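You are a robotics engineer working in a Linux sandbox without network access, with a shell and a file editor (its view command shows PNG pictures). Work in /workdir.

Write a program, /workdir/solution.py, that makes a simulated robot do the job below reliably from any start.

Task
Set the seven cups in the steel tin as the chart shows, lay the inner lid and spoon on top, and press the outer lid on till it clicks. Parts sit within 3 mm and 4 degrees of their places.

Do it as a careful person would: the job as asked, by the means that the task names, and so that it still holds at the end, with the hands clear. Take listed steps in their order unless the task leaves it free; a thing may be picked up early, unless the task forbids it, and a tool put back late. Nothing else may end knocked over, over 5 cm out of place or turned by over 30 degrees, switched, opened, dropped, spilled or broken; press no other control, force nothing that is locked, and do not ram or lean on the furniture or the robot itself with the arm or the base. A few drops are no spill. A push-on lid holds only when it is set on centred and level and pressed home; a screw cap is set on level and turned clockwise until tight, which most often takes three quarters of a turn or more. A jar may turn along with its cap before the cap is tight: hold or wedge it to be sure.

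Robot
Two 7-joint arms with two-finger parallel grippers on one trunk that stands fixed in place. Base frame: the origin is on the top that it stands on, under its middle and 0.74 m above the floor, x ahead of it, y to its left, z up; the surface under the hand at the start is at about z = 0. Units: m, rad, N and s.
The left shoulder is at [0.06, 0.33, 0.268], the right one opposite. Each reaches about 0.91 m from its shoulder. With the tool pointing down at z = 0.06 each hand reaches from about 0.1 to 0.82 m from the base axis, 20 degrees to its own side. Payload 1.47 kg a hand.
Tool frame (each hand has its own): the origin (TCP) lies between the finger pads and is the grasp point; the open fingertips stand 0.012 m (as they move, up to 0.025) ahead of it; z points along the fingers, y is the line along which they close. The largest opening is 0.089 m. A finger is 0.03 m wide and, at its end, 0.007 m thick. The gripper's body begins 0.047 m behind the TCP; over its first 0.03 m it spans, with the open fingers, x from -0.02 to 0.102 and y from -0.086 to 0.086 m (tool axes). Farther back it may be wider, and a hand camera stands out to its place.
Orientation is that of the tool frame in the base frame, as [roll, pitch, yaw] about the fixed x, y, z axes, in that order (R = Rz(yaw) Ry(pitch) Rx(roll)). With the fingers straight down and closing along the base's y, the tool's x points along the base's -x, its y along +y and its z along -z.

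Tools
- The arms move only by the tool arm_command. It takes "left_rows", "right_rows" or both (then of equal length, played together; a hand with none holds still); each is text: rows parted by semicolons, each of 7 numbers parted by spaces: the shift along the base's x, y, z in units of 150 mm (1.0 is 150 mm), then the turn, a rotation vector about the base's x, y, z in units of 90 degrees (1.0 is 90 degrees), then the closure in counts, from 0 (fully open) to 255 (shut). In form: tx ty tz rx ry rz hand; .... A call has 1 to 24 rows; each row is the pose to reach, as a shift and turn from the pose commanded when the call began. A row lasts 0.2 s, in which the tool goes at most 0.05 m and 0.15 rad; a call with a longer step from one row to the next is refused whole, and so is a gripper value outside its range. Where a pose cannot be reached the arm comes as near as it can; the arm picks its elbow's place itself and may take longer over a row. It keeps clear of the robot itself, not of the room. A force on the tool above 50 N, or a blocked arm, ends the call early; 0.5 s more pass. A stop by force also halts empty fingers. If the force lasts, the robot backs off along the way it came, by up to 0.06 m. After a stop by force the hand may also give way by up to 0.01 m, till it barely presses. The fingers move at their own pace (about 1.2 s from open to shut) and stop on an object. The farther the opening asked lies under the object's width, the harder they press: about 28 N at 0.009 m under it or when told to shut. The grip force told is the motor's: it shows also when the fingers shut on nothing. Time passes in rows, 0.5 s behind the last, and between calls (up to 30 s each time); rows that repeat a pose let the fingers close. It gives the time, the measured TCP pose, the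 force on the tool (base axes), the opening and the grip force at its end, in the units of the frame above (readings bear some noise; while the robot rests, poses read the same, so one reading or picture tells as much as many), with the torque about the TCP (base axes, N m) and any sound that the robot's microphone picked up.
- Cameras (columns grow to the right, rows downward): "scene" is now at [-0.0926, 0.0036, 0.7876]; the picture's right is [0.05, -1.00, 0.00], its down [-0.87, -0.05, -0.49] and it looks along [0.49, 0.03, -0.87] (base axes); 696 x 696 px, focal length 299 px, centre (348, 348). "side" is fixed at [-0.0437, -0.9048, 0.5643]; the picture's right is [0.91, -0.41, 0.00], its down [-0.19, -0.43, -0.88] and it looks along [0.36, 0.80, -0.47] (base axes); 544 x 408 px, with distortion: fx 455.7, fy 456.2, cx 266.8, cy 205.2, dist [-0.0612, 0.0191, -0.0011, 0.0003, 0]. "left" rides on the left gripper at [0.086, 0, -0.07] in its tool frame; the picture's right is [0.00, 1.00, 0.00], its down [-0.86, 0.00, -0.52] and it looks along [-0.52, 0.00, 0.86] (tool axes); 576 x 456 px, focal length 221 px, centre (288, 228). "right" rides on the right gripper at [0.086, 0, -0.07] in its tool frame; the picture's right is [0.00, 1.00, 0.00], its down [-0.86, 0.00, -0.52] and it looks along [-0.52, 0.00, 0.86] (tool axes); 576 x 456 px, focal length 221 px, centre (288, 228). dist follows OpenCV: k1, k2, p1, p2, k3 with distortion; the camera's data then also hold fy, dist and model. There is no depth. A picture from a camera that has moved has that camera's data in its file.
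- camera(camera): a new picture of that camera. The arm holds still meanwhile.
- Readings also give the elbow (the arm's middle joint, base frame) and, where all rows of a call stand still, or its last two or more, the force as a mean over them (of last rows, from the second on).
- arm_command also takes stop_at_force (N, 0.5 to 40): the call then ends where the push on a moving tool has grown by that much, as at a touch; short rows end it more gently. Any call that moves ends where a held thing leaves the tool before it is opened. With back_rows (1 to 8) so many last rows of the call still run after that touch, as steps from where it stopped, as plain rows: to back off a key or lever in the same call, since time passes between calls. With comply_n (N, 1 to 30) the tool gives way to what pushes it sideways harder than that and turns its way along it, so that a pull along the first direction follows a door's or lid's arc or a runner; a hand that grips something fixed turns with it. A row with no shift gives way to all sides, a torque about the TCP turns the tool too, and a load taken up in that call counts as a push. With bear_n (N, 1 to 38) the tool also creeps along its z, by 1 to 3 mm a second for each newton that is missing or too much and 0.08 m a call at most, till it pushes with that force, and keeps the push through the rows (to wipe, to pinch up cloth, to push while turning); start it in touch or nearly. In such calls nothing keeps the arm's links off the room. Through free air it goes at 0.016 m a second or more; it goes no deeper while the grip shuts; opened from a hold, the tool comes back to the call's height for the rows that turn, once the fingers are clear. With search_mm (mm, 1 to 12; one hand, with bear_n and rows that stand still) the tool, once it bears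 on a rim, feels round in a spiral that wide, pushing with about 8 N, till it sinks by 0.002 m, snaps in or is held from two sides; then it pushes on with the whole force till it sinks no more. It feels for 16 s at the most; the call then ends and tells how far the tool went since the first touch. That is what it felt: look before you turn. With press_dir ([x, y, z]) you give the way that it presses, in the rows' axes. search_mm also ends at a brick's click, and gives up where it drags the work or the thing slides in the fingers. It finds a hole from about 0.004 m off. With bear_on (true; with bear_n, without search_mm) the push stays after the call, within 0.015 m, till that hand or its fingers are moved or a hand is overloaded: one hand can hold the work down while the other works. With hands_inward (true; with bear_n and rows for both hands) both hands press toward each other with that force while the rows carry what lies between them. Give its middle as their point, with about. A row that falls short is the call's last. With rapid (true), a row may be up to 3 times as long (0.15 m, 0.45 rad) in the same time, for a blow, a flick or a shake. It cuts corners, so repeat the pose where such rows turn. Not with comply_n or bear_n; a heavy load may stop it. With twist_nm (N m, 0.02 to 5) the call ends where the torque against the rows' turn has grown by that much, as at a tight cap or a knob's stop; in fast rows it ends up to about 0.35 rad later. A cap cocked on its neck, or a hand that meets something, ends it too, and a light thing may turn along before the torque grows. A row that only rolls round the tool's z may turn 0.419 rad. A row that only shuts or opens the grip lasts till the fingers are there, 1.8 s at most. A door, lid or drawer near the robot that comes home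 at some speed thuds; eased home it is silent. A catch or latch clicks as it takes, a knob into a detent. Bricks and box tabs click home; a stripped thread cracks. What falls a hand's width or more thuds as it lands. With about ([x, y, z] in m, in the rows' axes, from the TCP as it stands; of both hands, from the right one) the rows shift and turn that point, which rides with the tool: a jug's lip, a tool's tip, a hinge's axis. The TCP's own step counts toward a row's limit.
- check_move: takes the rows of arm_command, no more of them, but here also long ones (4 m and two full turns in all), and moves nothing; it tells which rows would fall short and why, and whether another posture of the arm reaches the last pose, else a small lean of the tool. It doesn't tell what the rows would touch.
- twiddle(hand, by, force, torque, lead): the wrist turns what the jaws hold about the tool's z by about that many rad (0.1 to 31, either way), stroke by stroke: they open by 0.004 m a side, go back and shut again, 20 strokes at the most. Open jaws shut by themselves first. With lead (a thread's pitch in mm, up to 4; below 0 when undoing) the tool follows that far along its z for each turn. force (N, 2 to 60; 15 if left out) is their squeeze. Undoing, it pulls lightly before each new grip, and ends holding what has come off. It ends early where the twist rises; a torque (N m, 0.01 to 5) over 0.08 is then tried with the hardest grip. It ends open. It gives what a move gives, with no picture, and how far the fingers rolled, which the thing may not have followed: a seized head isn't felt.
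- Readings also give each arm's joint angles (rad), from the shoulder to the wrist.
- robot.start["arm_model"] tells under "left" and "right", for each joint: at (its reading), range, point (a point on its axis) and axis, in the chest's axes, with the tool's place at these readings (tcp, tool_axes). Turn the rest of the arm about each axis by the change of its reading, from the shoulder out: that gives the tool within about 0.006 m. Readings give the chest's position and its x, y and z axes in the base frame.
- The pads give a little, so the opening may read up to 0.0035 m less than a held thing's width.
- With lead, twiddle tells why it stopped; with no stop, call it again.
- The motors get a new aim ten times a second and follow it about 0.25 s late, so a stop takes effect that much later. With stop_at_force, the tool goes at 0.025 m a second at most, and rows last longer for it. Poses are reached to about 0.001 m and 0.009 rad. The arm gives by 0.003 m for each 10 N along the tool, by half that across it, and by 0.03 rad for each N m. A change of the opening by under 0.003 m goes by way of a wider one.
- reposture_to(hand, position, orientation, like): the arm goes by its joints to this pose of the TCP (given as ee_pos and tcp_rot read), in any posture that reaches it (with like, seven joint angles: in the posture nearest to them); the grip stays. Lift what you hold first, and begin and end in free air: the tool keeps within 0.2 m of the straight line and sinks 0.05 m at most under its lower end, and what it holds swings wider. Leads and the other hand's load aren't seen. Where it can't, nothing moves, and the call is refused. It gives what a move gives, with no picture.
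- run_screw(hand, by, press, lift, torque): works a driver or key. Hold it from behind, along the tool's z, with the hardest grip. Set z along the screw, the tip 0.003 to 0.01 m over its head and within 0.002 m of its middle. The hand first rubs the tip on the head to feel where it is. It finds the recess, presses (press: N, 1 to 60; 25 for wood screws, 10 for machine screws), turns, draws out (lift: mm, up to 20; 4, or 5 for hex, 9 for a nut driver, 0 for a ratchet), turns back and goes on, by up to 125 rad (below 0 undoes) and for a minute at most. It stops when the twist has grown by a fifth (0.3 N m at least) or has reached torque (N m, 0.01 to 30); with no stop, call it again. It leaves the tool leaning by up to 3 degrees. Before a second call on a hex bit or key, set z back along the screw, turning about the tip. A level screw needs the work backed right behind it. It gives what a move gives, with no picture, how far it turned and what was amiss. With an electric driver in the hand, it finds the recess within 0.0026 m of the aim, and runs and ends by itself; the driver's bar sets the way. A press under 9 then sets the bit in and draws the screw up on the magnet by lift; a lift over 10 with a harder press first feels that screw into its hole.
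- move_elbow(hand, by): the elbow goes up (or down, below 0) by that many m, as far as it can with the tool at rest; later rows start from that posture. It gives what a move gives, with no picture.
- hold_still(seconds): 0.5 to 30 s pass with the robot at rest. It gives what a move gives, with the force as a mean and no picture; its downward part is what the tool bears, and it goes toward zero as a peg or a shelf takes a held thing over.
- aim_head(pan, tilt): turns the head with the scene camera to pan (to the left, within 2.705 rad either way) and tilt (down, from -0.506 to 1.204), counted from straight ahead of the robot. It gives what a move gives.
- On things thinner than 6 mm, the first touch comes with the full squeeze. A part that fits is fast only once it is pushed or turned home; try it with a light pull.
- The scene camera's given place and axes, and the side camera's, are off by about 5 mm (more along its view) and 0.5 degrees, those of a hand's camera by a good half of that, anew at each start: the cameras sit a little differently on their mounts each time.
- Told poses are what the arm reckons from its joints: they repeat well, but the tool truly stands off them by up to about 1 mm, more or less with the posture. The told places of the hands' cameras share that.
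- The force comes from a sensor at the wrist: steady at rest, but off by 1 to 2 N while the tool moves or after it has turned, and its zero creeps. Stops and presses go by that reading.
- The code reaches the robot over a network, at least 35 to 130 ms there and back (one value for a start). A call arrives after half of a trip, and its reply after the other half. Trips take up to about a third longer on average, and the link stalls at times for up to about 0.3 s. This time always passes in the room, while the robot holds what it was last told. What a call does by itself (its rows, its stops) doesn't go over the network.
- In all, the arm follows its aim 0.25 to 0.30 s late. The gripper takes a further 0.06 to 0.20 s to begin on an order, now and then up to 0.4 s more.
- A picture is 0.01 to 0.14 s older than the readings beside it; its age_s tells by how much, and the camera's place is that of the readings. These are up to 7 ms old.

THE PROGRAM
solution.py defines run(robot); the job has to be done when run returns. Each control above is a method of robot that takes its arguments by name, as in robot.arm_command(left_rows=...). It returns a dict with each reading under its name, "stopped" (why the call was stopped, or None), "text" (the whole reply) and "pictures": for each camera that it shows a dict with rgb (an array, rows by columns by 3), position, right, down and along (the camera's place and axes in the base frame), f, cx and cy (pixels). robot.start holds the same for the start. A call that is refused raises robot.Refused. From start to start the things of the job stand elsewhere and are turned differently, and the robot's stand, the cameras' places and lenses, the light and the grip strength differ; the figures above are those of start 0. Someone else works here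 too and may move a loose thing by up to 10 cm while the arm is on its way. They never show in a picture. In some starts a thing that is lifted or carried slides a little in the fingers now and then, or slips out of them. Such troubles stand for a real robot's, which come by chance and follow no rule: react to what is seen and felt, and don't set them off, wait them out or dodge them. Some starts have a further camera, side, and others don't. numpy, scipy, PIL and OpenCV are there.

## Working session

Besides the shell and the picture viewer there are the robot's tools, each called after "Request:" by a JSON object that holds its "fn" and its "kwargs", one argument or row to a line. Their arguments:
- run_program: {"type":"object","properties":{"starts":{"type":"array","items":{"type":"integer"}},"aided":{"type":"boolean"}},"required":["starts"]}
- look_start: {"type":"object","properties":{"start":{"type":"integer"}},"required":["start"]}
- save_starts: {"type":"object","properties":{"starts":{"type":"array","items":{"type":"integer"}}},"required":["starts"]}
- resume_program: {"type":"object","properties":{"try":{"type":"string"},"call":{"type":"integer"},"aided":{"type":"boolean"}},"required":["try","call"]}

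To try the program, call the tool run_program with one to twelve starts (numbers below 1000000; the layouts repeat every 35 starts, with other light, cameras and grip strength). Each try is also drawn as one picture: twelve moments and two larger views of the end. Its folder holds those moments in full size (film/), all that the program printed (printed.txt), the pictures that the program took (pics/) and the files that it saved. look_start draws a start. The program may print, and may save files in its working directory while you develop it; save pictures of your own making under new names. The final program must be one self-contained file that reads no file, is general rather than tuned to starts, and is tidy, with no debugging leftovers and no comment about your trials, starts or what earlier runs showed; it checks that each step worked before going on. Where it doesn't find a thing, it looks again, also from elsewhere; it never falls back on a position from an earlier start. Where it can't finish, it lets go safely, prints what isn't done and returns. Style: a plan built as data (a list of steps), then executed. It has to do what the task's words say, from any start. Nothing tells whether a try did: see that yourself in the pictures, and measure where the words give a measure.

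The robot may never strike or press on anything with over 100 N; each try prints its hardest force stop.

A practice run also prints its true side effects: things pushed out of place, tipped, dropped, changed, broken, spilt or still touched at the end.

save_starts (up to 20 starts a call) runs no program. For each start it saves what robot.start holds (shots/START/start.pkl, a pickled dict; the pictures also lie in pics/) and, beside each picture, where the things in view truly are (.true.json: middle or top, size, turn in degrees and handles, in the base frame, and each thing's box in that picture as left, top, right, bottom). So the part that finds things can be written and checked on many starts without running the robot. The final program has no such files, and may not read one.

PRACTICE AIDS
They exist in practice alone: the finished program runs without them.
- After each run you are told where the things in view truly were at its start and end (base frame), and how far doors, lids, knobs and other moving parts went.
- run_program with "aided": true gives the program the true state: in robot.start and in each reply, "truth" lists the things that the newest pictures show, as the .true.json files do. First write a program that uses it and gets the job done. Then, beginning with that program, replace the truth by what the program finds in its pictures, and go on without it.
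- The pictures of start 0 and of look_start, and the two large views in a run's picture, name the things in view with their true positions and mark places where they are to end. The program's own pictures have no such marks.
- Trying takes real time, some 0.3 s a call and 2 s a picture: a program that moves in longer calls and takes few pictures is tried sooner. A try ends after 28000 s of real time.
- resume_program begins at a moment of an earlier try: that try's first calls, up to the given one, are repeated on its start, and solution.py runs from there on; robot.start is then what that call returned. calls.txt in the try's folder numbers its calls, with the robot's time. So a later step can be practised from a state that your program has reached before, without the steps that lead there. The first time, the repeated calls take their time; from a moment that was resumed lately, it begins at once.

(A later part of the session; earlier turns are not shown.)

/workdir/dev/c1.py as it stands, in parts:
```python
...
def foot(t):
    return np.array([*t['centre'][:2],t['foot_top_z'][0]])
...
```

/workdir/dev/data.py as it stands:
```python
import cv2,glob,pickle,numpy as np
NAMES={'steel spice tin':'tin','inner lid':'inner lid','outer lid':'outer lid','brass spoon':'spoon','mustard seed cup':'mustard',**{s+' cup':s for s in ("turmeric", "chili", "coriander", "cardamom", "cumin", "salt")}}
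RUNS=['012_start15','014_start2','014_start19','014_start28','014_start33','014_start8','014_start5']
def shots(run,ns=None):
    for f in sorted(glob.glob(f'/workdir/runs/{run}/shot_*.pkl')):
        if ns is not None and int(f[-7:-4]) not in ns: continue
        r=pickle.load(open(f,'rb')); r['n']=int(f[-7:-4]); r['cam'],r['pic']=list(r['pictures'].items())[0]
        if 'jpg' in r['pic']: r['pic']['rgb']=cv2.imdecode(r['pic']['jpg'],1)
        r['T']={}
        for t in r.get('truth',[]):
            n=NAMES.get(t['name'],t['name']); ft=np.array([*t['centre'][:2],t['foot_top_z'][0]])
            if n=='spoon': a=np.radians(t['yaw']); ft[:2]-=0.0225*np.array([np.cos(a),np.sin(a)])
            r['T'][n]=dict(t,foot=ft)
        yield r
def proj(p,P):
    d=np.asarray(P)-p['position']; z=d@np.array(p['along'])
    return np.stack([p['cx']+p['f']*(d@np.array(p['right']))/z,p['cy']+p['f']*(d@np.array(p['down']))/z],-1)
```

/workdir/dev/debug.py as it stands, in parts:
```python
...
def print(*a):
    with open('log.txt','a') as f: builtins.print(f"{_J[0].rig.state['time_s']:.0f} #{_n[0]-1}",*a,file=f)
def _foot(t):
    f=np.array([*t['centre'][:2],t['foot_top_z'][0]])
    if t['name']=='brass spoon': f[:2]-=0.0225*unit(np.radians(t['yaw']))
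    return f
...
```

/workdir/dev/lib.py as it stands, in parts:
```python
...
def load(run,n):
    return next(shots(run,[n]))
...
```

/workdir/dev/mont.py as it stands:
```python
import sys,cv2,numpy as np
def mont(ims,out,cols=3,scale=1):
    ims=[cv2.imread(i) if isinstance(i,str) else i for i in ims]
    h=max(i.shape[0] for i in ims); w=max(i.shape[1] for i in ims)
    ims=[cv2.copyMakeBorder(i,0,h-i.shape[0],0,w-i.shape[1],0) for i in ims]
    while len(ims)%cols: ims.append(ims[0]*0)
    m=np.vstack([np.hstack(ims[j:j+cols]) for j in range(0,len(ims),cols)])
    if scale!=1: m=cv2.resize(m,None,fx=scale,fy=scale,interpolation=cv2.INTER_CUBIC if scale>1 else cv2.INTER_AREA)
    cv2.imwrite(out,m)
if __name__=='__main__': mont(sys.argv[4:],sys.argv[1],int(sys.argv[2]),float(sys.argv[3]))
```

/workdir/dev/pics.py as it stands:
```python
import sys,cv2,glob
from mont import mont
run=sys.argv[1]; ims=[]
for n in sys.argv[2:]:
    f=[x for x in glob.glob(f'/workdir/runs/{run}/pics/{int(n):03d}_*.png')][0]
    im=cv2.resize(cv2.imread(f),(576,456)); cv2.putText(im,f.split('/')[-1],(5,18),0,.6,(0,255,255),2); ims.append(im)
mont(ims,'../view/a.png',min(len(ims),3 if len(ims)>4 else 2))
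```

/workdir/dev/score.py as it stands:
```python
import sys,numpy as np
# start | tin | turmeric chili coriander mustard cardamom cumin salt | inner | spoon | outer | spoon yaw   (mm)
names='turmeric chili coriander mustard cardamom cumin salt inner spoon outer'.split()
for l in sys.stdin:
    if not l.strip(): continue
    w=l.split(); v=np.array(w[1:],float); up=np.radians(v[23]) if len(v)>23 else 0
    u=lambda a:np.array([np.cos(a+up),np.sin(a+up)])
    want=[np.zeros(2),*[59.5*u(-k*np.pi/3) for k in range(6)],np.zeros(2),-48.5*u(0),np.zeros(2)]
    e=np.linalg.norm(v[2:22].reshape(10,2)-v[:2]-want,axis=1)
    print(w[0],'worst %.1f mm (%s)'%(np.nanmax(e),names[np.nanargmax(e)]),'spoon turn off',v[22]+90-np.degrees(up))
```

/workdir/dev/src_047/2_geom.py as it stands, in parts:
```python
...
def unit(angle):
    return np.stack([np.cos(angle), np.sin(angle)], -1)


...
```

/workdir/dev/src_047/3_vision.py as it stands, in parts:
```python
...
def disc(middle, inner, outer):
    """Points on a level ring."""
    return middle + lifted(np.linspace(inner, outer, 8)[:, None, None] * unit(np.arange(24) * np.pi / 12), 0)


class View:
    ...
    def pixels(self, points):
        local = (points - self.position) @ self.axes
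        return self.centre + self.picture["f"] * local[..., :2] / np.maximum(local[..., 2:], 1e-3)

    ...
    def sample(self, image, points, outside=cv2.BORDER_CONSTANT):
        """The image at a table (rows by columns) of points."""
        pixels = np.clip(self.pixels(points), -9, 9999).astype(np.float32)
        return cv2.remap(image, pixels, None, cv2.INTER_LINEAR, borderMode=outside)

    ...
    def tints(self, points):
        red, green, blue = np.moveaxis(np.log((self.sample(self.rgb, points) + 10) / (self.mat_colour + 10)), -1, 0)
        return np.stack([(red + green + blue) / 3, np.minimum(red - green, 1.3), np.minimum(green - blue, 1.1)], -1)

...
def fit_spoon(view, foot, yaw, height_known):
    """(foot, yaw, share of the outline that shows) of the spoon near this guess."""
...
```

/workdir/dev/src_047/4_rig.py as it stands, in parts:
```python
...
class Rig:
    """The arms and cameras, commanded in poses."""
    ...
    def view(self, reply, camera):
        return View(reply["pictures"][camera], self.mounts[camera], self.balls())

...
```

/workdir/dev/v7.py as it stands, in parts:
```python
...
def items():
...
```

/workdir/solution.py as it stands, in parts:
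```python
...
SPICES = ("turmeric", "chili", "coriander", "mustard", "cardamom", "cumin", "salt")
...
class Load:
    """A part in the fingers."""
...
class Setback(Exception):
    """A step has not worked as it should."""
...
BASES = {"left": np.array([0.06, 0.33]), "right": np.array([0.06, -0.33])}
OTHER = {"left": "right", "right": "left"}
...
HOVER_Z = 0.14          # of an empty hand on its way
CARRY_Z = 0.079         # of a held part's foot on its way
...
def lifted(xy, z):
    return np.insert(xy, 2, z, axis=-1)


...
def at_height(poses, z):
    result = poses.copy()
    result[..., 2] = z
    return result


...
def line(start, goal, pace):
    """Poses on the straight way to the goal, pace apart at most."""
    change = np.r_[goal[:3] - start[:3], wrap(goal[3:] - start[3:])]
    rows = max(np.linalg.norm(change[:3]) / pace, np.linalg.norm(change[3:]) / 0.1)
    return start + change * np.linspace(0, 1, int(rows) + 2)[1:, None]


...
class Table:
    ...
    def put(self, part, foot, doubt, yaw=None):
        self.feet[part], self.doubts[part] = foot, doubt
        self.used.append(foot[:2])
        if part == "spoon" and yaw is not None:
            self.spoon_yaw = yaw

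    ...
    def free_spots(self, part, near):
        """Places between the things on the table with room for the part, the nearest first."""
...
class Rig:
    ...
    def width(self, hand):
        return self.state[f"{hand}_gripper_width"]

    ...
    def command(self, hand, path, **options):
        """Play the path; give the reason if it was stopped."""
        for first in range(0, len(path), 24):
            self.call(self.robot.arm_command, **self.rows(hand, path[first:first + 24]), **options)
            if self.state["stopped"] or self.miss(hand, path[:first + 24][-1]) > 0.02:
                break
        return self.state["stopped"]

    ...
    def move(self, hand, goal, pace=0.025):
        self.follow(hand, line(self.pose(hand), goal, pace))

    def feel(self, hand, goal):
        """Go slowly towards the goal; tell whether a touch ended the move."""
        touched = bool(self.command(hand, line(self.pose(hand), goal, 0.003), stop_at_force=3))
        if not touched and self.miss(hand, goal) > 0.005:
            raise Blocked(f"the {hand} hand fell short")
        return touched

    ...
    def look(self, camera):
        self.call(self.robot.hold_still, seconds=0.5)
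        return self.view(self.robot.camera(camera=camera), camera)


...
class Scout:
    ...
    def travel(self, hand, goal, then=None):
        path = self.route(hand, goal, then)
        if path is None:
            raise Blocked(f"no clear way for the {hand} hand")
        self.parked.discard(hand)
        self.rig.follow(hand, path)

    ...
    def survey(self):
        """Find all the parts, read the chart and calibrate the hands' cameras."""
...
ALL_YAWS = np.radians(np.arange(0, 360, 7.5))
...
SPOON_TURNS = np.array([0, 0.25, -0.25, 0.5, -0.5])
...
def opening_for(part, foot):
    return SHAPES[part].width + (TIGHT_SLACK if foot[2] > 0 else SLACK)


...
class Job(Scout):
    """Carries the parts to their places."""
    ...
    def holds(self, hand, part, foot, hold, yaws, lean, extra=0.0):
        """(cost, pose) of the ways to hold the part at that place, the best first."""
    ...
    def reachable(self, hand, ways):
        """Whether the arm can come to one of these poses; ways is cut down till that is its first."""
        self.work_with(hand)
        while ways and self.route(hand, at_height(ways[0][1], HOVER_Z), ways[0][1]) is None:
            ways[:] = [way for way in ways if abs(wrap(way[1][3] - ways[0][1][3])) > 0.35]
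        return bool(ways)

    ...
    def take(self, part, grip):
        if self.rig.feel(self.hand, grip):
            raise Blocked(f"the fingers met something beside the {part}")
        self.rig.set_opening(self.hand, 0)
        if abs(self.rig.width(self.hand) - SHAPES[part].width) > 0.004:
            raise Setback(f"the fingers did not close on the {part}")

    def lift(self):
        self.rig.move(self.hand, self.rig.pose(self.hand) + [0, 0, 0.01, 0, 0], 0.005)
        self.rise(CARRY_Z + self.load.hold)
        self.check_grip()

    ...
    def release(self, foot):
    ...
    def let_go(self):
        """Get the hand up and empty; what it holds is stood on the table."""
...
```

```bash
cd /workdir/dev; ls ../runs/048_start1034/pics | grep png | tail -14 | tr '\n' ' '; N=$(ls ../runs/048_start1034/pics | grep png | tail -12 | cut -c1-3 | tr '\n' ' '); ./py pics.py 048_start1034 $N; tail -5 ../runs/048_start1034/calls.txt
python3 score.py <<'E'
1024 207 9 207 9 266 8 236 -43 176 -42 147 9 178 62 236 60 208 8 158 9 207 9 -90
1025 300 -24 300 -24 360 -24 330 -75 271 -75 241 -23 271 29 330 27 301 -23 252 -23 300 -24 -90
1026 277 15 277 15 337 16 307 -37 247 -37 218 15 248 66 307 67 278 14 229 15 277 15 -90
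1027 288 89 288 89 347 89 317 37 257 38 227 88 258 142 319 140 288 88 240 89 288 89 -89
1028 300 -45 300 -46 359 -45 331 -98 271 -98 240 -46 271 6 330 6 301 -45 252 -46 300 -45 -91
1029 300 -262 301 -262 361 -261 330 -313 271 -313 240 -262 272 -210 330 -211 301 -261 252 -262 300 -262 -90
1030 228 45 228 46 287 46 258 -7 198 -6 168 44 199 97 258 95 228 44 180 45 228 45 -89
1031 270 66 269 66 330 67 300 14 240 14 211 66 241 118 300 118 271 65 222 65 270 66 -89
1032 267 144 268 143 327 144 297 92 239 93 208 145 238 195 298 195 267 144 219 144 267 144 -90
1033 272 156 273 156 332 158 303 105 243 104 213 155 241 208 301 208 273 156 225 155 272 156 -88
1035 279 -44 279 -45 339 -45 309 -96 250 -96 219 -44 250 8 310 6 280 -45 232 -45 279 -44 -90
E
```

```text
614_left.png 616_scene.png 618_left.png 620_scene.png 622_left.png 624_scene.png 626_left.png 628_scene.png 630_left.png 632_scene.png 634_left.png 636_scene.png 638_left.png 640_scene.png 592 765.9 s hold_still
593 766.0 s camera
594 766.7 s check_move
595 770.5 s arm_command
596 772.2 s reposture_to
1024 worst 1.7 mm (cumin) spoon turn off 0.0
1025 worst 1.7 mm (cumin) spoon turn off 0.0
1026 worst 1.4 mm (inner) spoon turn off 0.0
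1027 worst 1.8 mm (cardamom) spoon turn off 1.0
1028 worst 1.9 mm (coriander) spoon turn off -1.0
1029 worst 1.8 mm (cumin) spoon turn off 0.0
1030 worst 1.5 mm (salt) spoon turn off 1.0
1031 worst 1.4 mm (inner) spoon turn off 1.0
1032 worst 1.8 mm (mustard) spoon turn off 0.0
1033 worst 2.1 mm (chili) spoon turn off 2.0
1035 worst 2.0 mm (salt) spoon turn off 0.0
```

View /workdir/view/a.png

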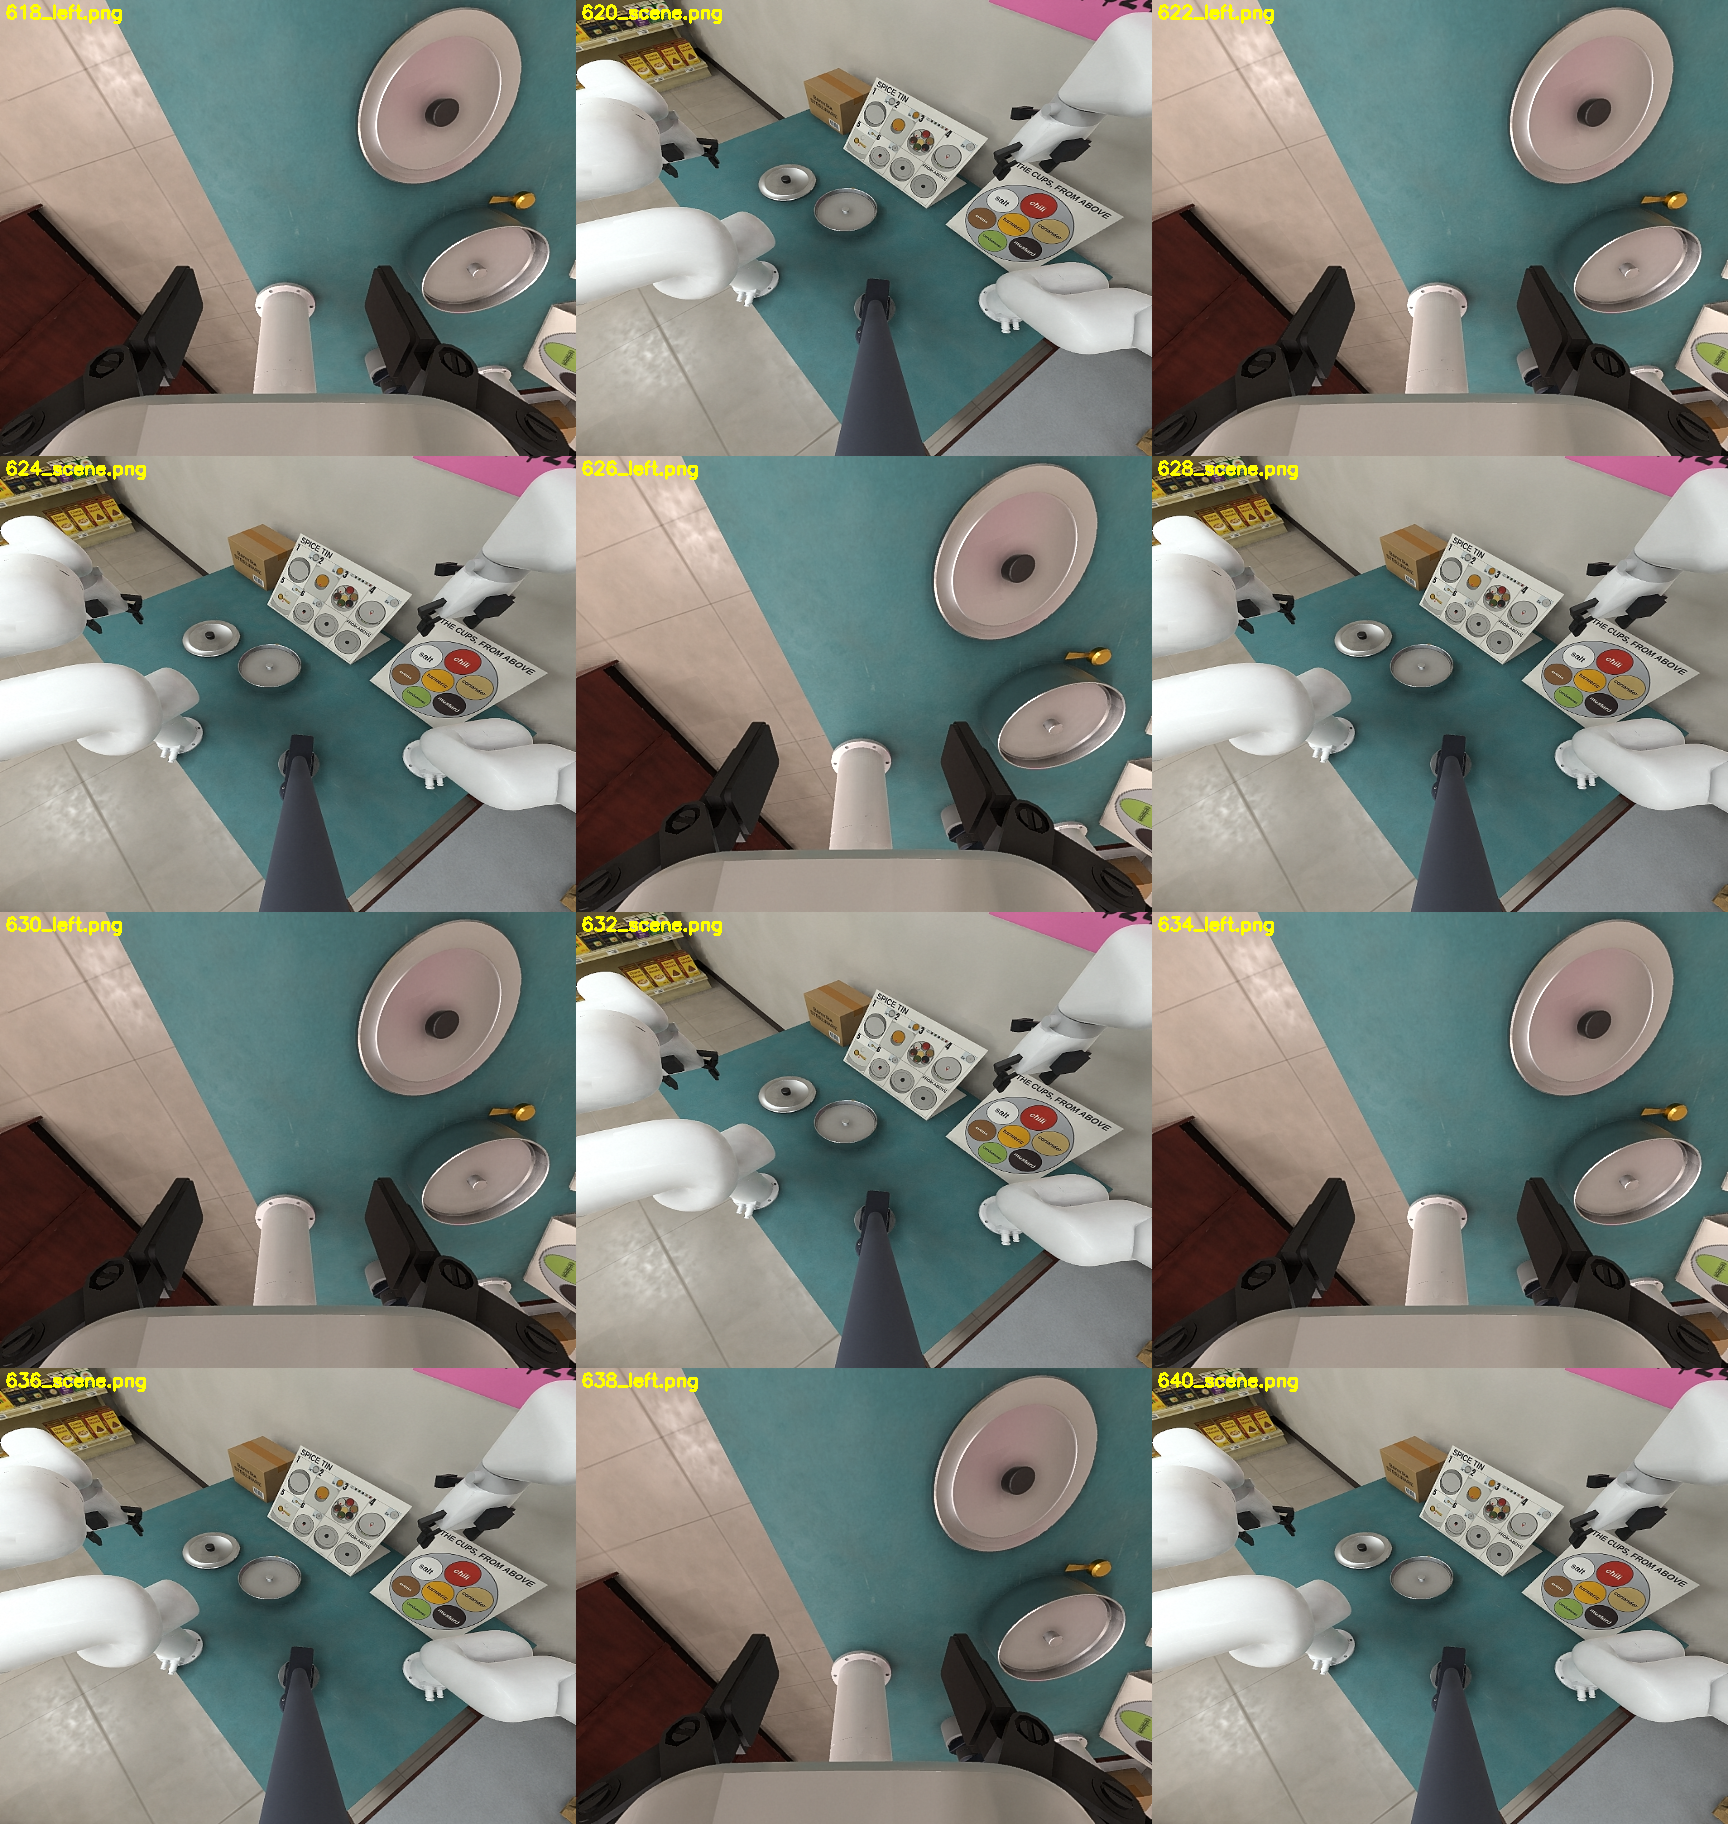

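```bash
cd /workdir/dev; ls ../runs/048_start1034/pics | grep png | tail -44 | head -26 | tr '\n' ' '; sed -n '485,560p' ../runs/048_start1034/calls.txt | tr '\n' ';'
```

```text
484_left.png 486_scene.png 496_right.png 500_right.png 504_right.png 508_right.png 515_right.png 519_right.png 526_right.png 536_left.png 541_left.png 545_left.png 551_left.png 553_scene.png 560_left.png 564_left.png 567_left.png 569_scene.png 573_left.png 577_left.png 585_right.png 589_right.png 593_right.png 595_scene.png 602_left.png 604_scene.png 485 648.0 s check_move;486 648.1 s check_move;487 653.6 s arm_command;488 654.6 s arm_command;489 655.7 s hold_still;490 655.9 s camera;491 658.0 s arm_command;492 659.1 s arm_command;493 660.2 s hold_still;494 660.3 s camera;495 662.8 s arm_command;496 664.3 s arm_command;497 665.4 s hold_still;498 665.5 s camera;499 666.6 s arm_command;500 668.3 s arm_command;501 669.5 s arm_command;502 670.8 s arm_command;503 671.9 s hold_still;504 672.0 s camera;505 673.8 s hold_still;506 673.9 s camera;507 674.9 s check_move;508 675.1 s check_move;509 675.2 s check_move;510 675.3 s check_move;511 679.0 s arm_command;512 680.1 s hold_still;513 680.2 s camera;514 682.5 s arm_command;515 683.5 s arm_command;516 684.6 s hold_still;517 684.8 s camera;518 686.7 s arm_command;519 687.8 s hold_still;520 687.9 s camera;521 689.8 s hold_still;522 689.9 s camera;523 690.8 s check_move;524 692.4 s arm_command;525 693.5 s hold_still;526 693.7 s camera;527 693.9 s check_move;528 697.1 s arm_command;529 698.3 s hold_still;530 698.4 s camera;531 698.6 s check_move;532 704.0 s arm_command;533 705.3 s arm_command;534 706.7 s reposture_to;535 706.9 s check_move;536 710.5 s arm_command;537 711.6 s hold_still;538 711.8 s camera;539 712.0 s check_move;540 715.0 s arm_command;541 716.1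 s hold_still;542 716.3 s camera;543 716.5 s check_move;544 719.5 s arm_command;545 720.7 s hold_still;546 720.8 s camera;547 722.6 s hold_still;548 722.7 s camera;549 723.8 s check_move;550 726.1 s arm_command;551 727.2 s reposture_to;552 727.4 s check_move;553 730.4 s arm_command;554 731.5 s hold_still;555 731.6 s camera;556 733.3 s hold_still;557 733.4 s camera;558 735.2 s hold_still;559 735.3 s camera;560 737.0 s hold_still;
```

```bash
cd /workdir/dev; ./py pics.py 048_start1034 545 551 560 564 567 602
```

```text
(no output)
```

View /workdir/view/a.png

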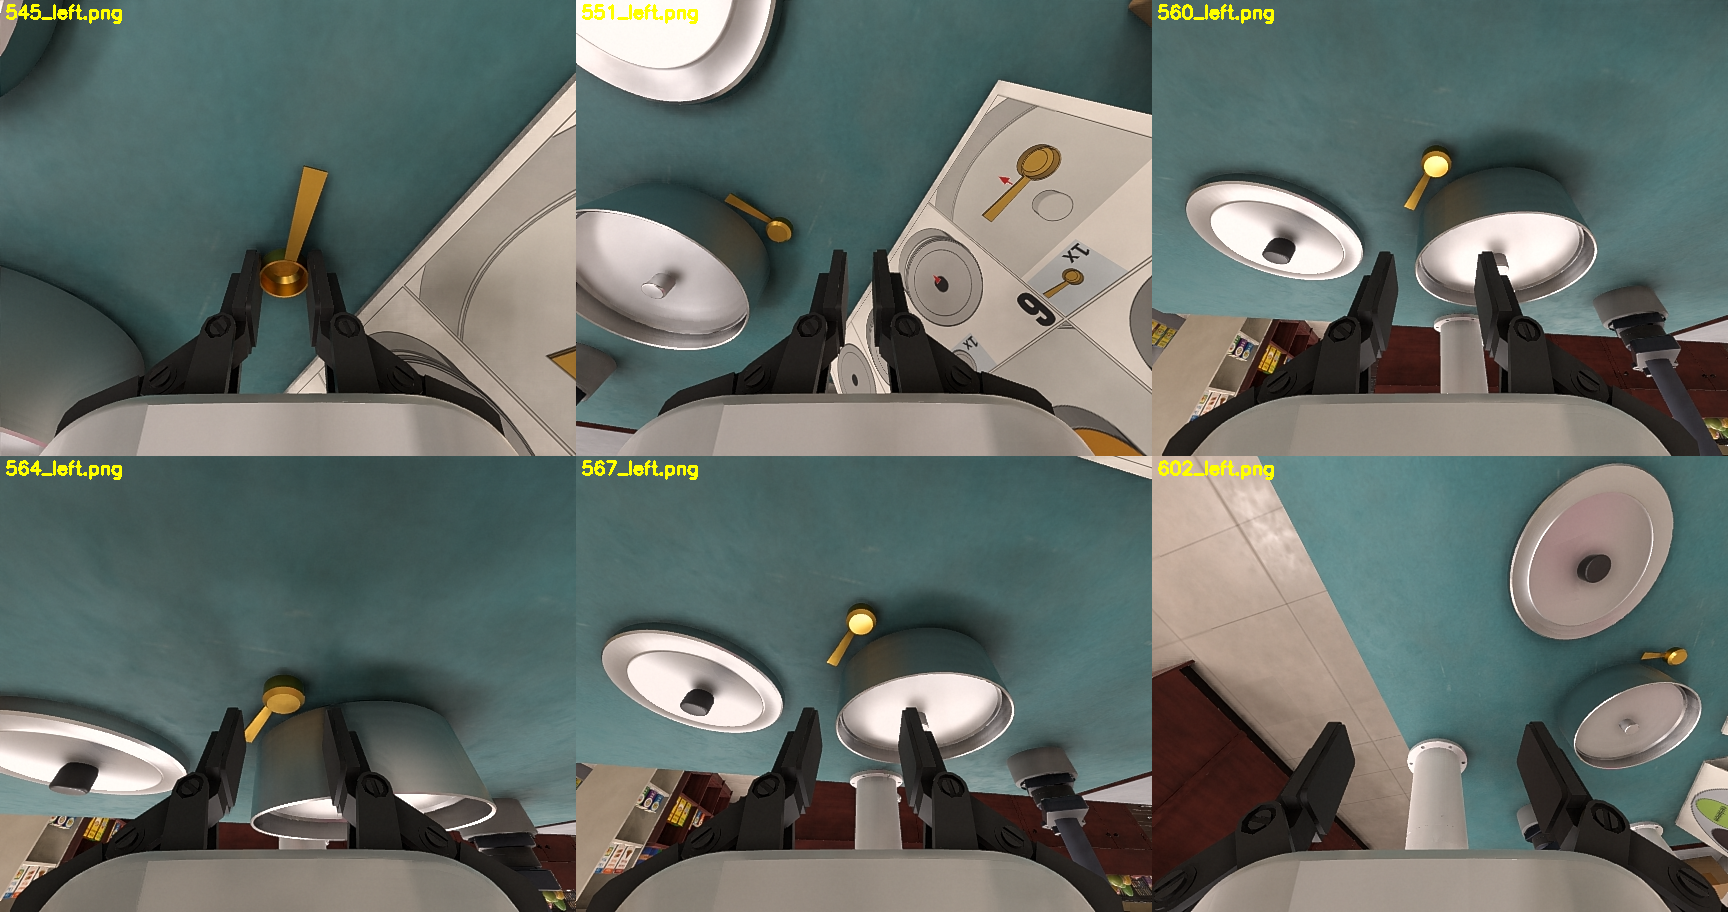

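```bash
cd /workdir/dev; cat > down_eval.py <<'E'
import glob,pickle,sys,numpy as np,cv2,collections
exec(''.join(open(f).read() for f in sorted(glob.glob('/workdir/dev/src/*.py'))))
from data import NAMES
class R: pass
_so=spoon_outline; flip=[False]
def spoon_outline(t):
    p,n=_so(t+(np.pi if flip[0] else 0))
    if flip[0]: p=p.copy(); p[:,2]=.013-p[:,2]
    return p,n
rows=[]; ims=[]
for run in sorted(glob.glob('/workdir/runs/046_*'))+sorted(glob.glob('/workdir/runs/044_*'))+sorted(glob.glob('/workdir/runs/039_*')):
    for f in sorted(glob.glob(run+'/shot_*.pkl'))[55:]:
        r=pickle.load(open(f,'rb')); cam,pic=next(iter(r['pictures'].items()))
        T={NAMES.get(t['name']):t for t in r['truth']}
        if 'spoon' not in T or r['load'] or cam=='scene': continue
        t=T['spoon']; yaw=np.radians(t['yaw']); foot=np.array([*(t['centre'][:2]-.0225*unit(yaw)),t['foot_top_z'][0]])
        if np.linalg.norm((foot-pic['position'])[:2])>.12 or 5<t['tilt']<170: continue
        pic['rgb']=cv2.imdecode(pic['jpg'],1)
        rob=R(); rob.start=r['state']; rig=Rig(rob); rig.mounts[cam]=r['mount']; v=rig.view(r,cam)
        if v.sample(v.open,disc(foot,0,.02)).mean()<.9: continue
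        s=[]
        for flip[0] in (False,True):
            ft,y,sh=fit_spoon(v,foot,yaw,True); s.append(sh)
        ev=np.ptp(np.percentile(v.tints(disc(foot+(0,0,.013),.002,.008))[...,0],(5,95)))
        rows.append((t['tilt']>90,*s,ev,np.linalg.norm((foot-v.position)[:2]),foot[2]))
        u,w=v.pixels(foot+(0,0,.01)).astype(int); c=cv2.getRectSubPix(pic['rgb'],(60,60),(int(u),int(w)))[...,::-1]
        ims.append((t['tilt']>90,cv2.resize(c,(120,120))))
A=np.array(rows); np.set_printoptions(precision=2,suppress=True,linewidth=200)
for d in (0,1):
    B=A[A[:,0]==d]; print('down' if d else 'up',len(B))
    for k,n in ((1,'up fit'),(2,'down fit'),(3,'uneven')): print(' ',n,np.percentile(B[:,k],(0,5,50,95,100)))
    print('  diff',np.percentile(B[:,2]-B[:,1],(0,5,50,95,100)))
U=[i for d,i in ims if not d][::3][:24]; D=[i for d,i in ims if d][:12]
cv2.imwrite('../view/a.png',np.vstack([np.hstack(x) for x in (U[:12],U[12:24],D) if len(x)==12]))
E
time ./py down_eval.py
```

```text
up 126
  up fit [0.   0.54 1.   1.   1.  ]
  down fit [0.   0.53 0.81 1.   1.  ]
  uneven [0.01 0.39 1.08 1.69 1.89]
  diff [-0.49 -0.3  -0.16  0.    0.05]
down 37
  up fit [0.72 0.75 0.79 0.81 0.98]
  down fit [0.79 0.85 1.   1.   1.  ]
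  uneven [0.02 0.07 0.14 0.28 0.32]
  diff [0.02 0.05 0.21 0.24 0.26]
real	0m8.136s
user	0m7.537s
sys	0m0.246s
```

View /workdir/view/a.png

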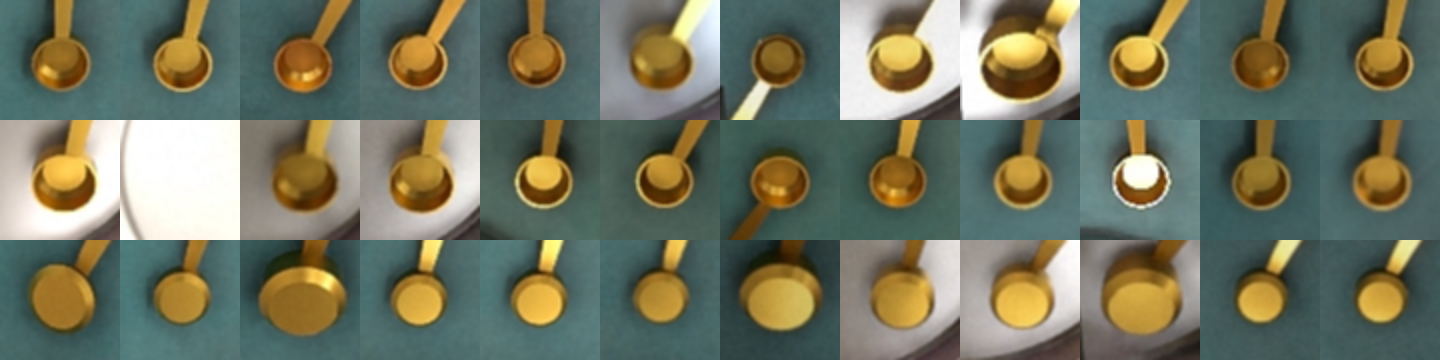

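```bash
cd /workdir/dev; cp ../solution.py final_047.py; cat > x8.py <<'E'

# ---- harness: ways to turn the spoon over
_truth={}
_v2=Rig.view
def _v3(self,reply,camera):
    v=_v2(self,reply,camera); _truth.update(v.T); _last.clear(); return v
Rig.view=_v3
def run(robot):
    try: _flips(robot)
    except Exception: print(traceback.format_exc()[-1500:]); builtins.print('EXC')
def _flip(job,kind,pick_lean,put_lean):
    rig=job.rig; t=_truth['spoon']; foot=_foot(t)*(1,1,0); yaw=np.radians(t['yaw']); part='spoon'
    job.table.put(part,foot,.001,yaw)
    away=np.pi if kind=='down' else 0
    for hand in (job.hand,OTHER[job.hand]):
        ways=job.holds(hand,part,foot-lifted(.006*np.sin(pick_lean)/.68*unit(yaw+away),0),.028,yaw+away+SPOON_TURNS[:3],pick_lean)
        if ways and job.reachable(hand,ways): break
    else:
        for hand in (job.hand,OTHER[job.hand]):
            ways=job.holds(hand,part,foot,.028,np.r_[yaw+SPOON_TURNS,yaw+np.pi+SPOON_TURNS],0)
            if ways and job.reachable(hand,ways): kind='relay'; break
        else: raise Setback('no grip')
    grip=ways[0][1]; rig.opening[hand]=opening_for(part,foot)
    job.travel(hand,at_height(grip,HOVER_Z),then=grip); rig.move(hand,at_height(grip,.1)); job.take(part,grip); w=rig.width(hand)
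    job.load=Load(part,.028); job.lift()
    spots=job.table.free_spots(part,np.array([.3,BASES[hand][1]*.6,0]))
    if kind=='down': job.load.hold=.068
    for spot in spots[:60:4]:
        ways=job.holds(hand,part,spot,job.load.hold,job.rng.permutation(ALL_YAWS)[:12],0 if kind=='relay' else put_lean)
        if job.reachable(hand,ways): break
    else: raise Setback('no spot')
    pose=ways[0][1]
    job.travel(hand,at_height(pose,CARRY_Z+job.load.hold)); rig.look(hand); held=_truth['spoon']['tilt']
    rig.feel(hand,pose-[0,0,.015,0,0])
    if kind=='down':
        p=rig.pose(hand); rig.command(hand,line(p,p-np.r_[.028*unit(p[3]),0,0,0],.004),bear_n=4,press_dir=[0,0,-1])
    rig.look(hand); before=_truth['spoon']['tilt']
    job.release(spot); rig.look(hand); rig.look('scene')
    print('FLIP',kind,pick_lean,put_lean,'width',round(w*1000,1),'from',t['tilt'],'held',held,'before release',before,'after',_truth['spoon']['tilt'],'off',round(np.linalg.norm(_foot(_truth['spoon'])[:2]-spot[:2])*1000))
def _flips(robot):
    job=Job(robot); job.survey(); job.rng=np.random.default_rng(1)
    for p in SPICES[:4]: pass
    k=0
    for n in range(12):
        tilt=_truth['spoon']['tilt']
        if 10<tilt<170: print('ON SIDE',tilt)
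        kind=('down',.75,-.75) if tilt<90 else [('up',.75,-.75),('down',.75,-.75),('up',.75,-.95)][k%3]
        try: _flip(job,*kind); k+=tilt>90
        except Setback as s:
            print('setback',kind,s)
            try: job.let_go(); job.rig.look('scene')
            except Setback as s: print('stuck',s); break
            if 'no grip' in str(s): break
E
cat src/*.py debug.py x8.py > ../solution.py; python3 -m py_compile ../solution.py
```

```text
(no output)
```

Request:
{"fn": "run_program", "kwargs": {
  "starts": [240,242],
  "aided": true
}}

```text
start 240: the program ran to its end; ended at 556 s after 346 calls; force stops 0; side effects: none; picture: runs/049_start240/film.png
truly, at the start (base frame, m): steel spice tin middle [0.305, -0.031, 0.032], turned -88.0 degrees; turmeric cup middle [0.147, -0.454, 0.018], turned 96.0 degrees; chili cup middle [0.257, -0.279, 0.018], turned -145.0 degrees; coriander cup middle [0.113, -0.081, 0.018], turned -49.0 degrees; mustard seed cup middle [0.431, -0.219, 0.018], turned 80.0 degrees; cardamom cup middle [0.084, -0.2, 0.018], turned -80.0 degrees; cumin cup middle [0.342, -0.397, 0.018], turned -33.0 degrees; salt cup middle [0.463, -0.383, 0.018], turned 84.0 degrees; inner lid middle [0.233, 0.421, 0.01], turned -74.0 degrees; brass spoon middle [0.413, 0.331, 0.007], turned 90.0 degrees; outer lid middle [0.307, 0.179, 0.018], turned -89.0 degrees; leaflet middle [0.609, 0.055, 0.133], turned -90.0 degrees; spice chart middle [0.612, -0.34, 0.133], turned -90.0 degrees; steelware carton middle [0.63, 0.445, 0.08], turned -88.0 degrees
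truly, at the end (base frame, m): steel spice tin middle [0.305, -0.031, 0.032], turned -88.0 degrees; turmeric cup middle [0.147, -0.454, 0.018], turned 96.0 degrees; chili cup middle [0.257, -0.279, 0.018], turned -145.0 degrees; coriander cup middle [0.113, -0.081, 0.018], turned -49.0 degrees; mustard seed cup middle [0.431, -0.219, 0.018], turned 80.0 degrees; cardamom cup middle [0.084, -0.2, 0.018], turned -80.0 degrees; cumin cup middle [0.342, -0.397, 0.018], turned -33.0 degrees; salt cup middle [0.463, -0.383, 0.018], turned 84.0 degrees; inner lid middle [0.233, 0.423, 0.01], turned -73.0 degrees; brass spoon middle [0.357, 0.368, 0.007], turned -3.0 degrees; outer lid middle [0.307, 0.179, 0.018], turned -89.0 degrees; steelware carton middle [0.63, 0.445, 0.08], turned -88.0 degrees; leaflet middle [0.609, 0.055, 0.133], turned -90.0 degrees

start 242: the program ran to its end; ended at 186 s after 105 calls; force stops 0; side effects: none; picture: runs/049_start242/film.png
truly, at the start (base frame, m): steel spice tin middle [0.3, 0.055, 0.032], turned -90.0 degrees; turmeric cup middle [0.443, -0.39, 0.018], turned 118.0 degrees; chili cup middle [0.37, -0.246, 0.018], turned 3.0 degrees; coriander cup middle [0.244, -0.361, 0.018], turned -68.0 degrees; mustard seed cup middle [0.139, 0.115, 0.018], turned 95.0 degrees; cardamom cup middle [0.348, -0.148, 0.018], turned 23.0 degrees; cumin cup middle [0.165, -0.205, 0.018], turned -129.0 degrees; salt cup middle [0.115, -0.006, 0.018], turned -108.0 degrees; inner lid middle [0.344, 0.536, 0.01], turned 23.0 degrees; brass spoon middle [0.444, 0.039, 0.007], turned -108.0 degrees; outer lid middle [0.307, 0.269, 0.018], turned -87.0 degrees; leaflet middle [0.602, 0.144, 0.133], turned -90.0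 degrees; spice chart middle [0.609, -0.225, 0.133], turned -90.0 degrees
truly, at the end (base frame, m): steel spice tin middle [0.3, 0.055, 0.032], turned -90.0 degrees; turmeric cup middle [0.443, -0.39, 0.018], turned 118.0 degrees; chili cup middle [0.37, -0.246, 0.018], turned 3.0 degrees; coriander cup middle [0.244, -0.361, 0.018], turned -68.0 degrees; mustard seed cup middle [0.139, 0.115, 0.018], turned 95.0 degrees; cardamom cup middle [0.348, -0.149, 0.018], turned 23.0 degrees; cumin cup middle [0.165, -0.205, 0.018], turned -129.0 degrees; salt cup middle [0.115, -0.006, 0.018], turned -108.0 degrees; inner lid middle [0.344, 0.536, 0.01], turned 23.0 degrees; brass spoon middle [0.353, -0.093, 0.007], turned 18.0 degrees; outer lid middle [0.307, 0.269, 0.018], turned -87.0 degrees; spice chart middle [0.609, -0.225, 0.133], turned -90.0 degrees; leaflet middle [0.602, 0.144, 0.133], turned -90.0 degrees
```

```bash
cd /workdir; grep -h "FLIP\|setback\|stuck\|SIDE\|Error\|STOP" runs/049_*/log.txt | cut -c1-170
```

```text
130 #15 setback ('down', 0.75, -0.75) no spot
164 #19 setback ('down', 0.75, -0.75) no spot
196 #23 setback ('down', 0.75, -0.75) no spot
272 #31 FLIP up 0.75 -0.75 width 26.9 from 180 held 94 before release 94 after 0 off 9
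308 #35 FLIP down 0.75 -0.75 width 26.2 from 0 held 85 before release 99 after 0 off 30
342 #39 FLIP relay 0.75 -0.75 width 26.9 from 0 held 0 before release 1 after 0 off 0
406 #43 FLIP down 0.75 -0.75 width 26.2 from 0 held 83 before release 102 after 0 off 97
460 #47 FLIP down 0.75 -0.75 width 26.9 from 0 held 86 before release 102 after 11 off 99
460 #47 ON SIDE 11
497 #51 FLIP down 0.75 -0.75 width 26.9 from 11 held 75 before release 97 after 3 off 109
507 #51 setback ('down', 0.75, -0.75) the fingers met something beside the spoon
519 #52 setback ('down', 0.75, -0.75) the fingers met something beside the spoon
556 #57 FLIP down 0.75 -0.75 width 26.9 from 3 held 83 before release 96 after 180 off 66
141 #19 FLIP down 0.75 -0.75 width 26.7 from 0 held 83 before release 98 after 0 off 108
180 #19 setback ('down', 0.75, -0.75) stopped in row 5 (left hand): the held thing left the tool; the commanded pose is now the measured one
183 #20 setback ('down', 0.75, -0.75) no grip
```

```bash
cd /workdir/dev; cp final_047.py ../solution.py; cat > down_eval2.py <<'E'
import glob,pickle,sys,numpy as np,cv2,collections
exec(''.join(open(f).read() for f in sorted(glob.glob('/workdir/dev/src/*.py'))))
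from data import NAMES
class R: pass
rows=[]
for run in sum((sorted(glob.glob(f'/workdir/runs/{d}_*')) for d in ('049','046','044','039','036','033')),[]):
    for f in sorted(glob.glob(run+'/shot_*.pkl'))[(14 if '049' in run else 55):]:
        r=pickle.load(open(f,'rb')); cam,pic=next(iter(r['pictures'].items()))
        T={NAMES.get(t['name']):t for t in r['truth']}
        if 'spoon' not in T or r['load'] or cam=='scene' or 'outer lid' in r['packed']: continue
        t=T['spoon']; yaw=np.radians(t['yaw']); foot=np.array([*(t['centre'][:2]-.0225*unit(yaw)),t['foot_top_z'][0]])
        d=np.linalg.norm((foot-pic['position'])[:2])
        if d>.16 or 5<t['tilt']<170 or pic['position'][2]<.17: continue
        pic['rgb']=cv2.imdecode(pic['jpg'],1)
        rob=R(); rob.start=r['state']; rig=Rig(rob); rig.mounts[cam]=r['mount']; v=rig.view(r,cam)
        if v.sample(v.open,disc(foot,0,.02)).mean()<.9: continue
        ft,y,sh=fit_spoon(v,foot,yaw,True)
        ev=[np.ptp(np.percentile(v.tints(disc(ft+(0,0,.013),.002,R_))[...,0],p)) for R_ in (.006,.007,.008) for p in ((5,95),(10,90))]
        rows.append((t['tilt']>90,sh,d,np.linalg.norm((ft-foot)[:2])*1000,*ev))
A=np.array(rows); np.set_printoptions(precision=2,suppress=True,linewidth=200)
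for d in (0,1):
    B=A[(A[:,0]==d)&(A[:,1]>.6)&(A[:,2]>.06)]; print('down' if d else 'up',len(B),(A[:,0]==d).sum())
    for k in range(1,A.shape[1]): print(' ',k,np.percentile(B[:,k],(0,2,10,50,90,98,100)))
E
time ./py down_eval2.py
```

```text
up 171 193
  1 [0.62 0.68 0.98 1.   1.   1.   1.  ]
  2 [0.06 0.07 0.08 0.09 0.12 0.15 0.16]
  3 [0.   0.08 0.4  0.73 1.46 1.84 2.42]
  4 [0.16 0.38 0.56 0.84 1.29 1.54 1.64]
  5 [0.12 0.17 0.41 0.72 1.2  1.32 1.49]
  6 [0.32 0.47 0.64 0.9  1.35 1.59 1.65]
  7 [0.14 0.29 0.47 0.79 1.25 1.51 1.6 ]
  8 [0.4  0.53 0.72 0.99 1.41 1.63 1.68]
  9 [0.16 0.35 0.52 0.84 1.32 1.55 1.61]
down 27 27
  1 [0.75 0.75 0.77 0.79 0.81 0.9  0.98]
  2 [0.06 0.07 0.08 0.09 0.09 0.1  0.1 ]
  3 [0.82 1.65 2.7  3.21 3.61 3.83 3.93]
  4 [0.05 0.06 0.07 0.12 0.22 0.25 0.26]
  5 [0.04 0.05 0.06 0.1  0.17 0.22 0.23]
  6 [0.05 0.06 0.08 0.13 0.25 0.29 0.3 ]
  7 [0.04 0.05 0.06 0.11 0.2  0.24 0.25]
  8 [0.05 0.07 0.12 0.19 0.3  0.31 0.31]
  9 [0.04 0.05 0.08 0.13 0.23 0.26 0.26]
real	0m8.236s
user	0m7.473s
sys	0m0.233s
```

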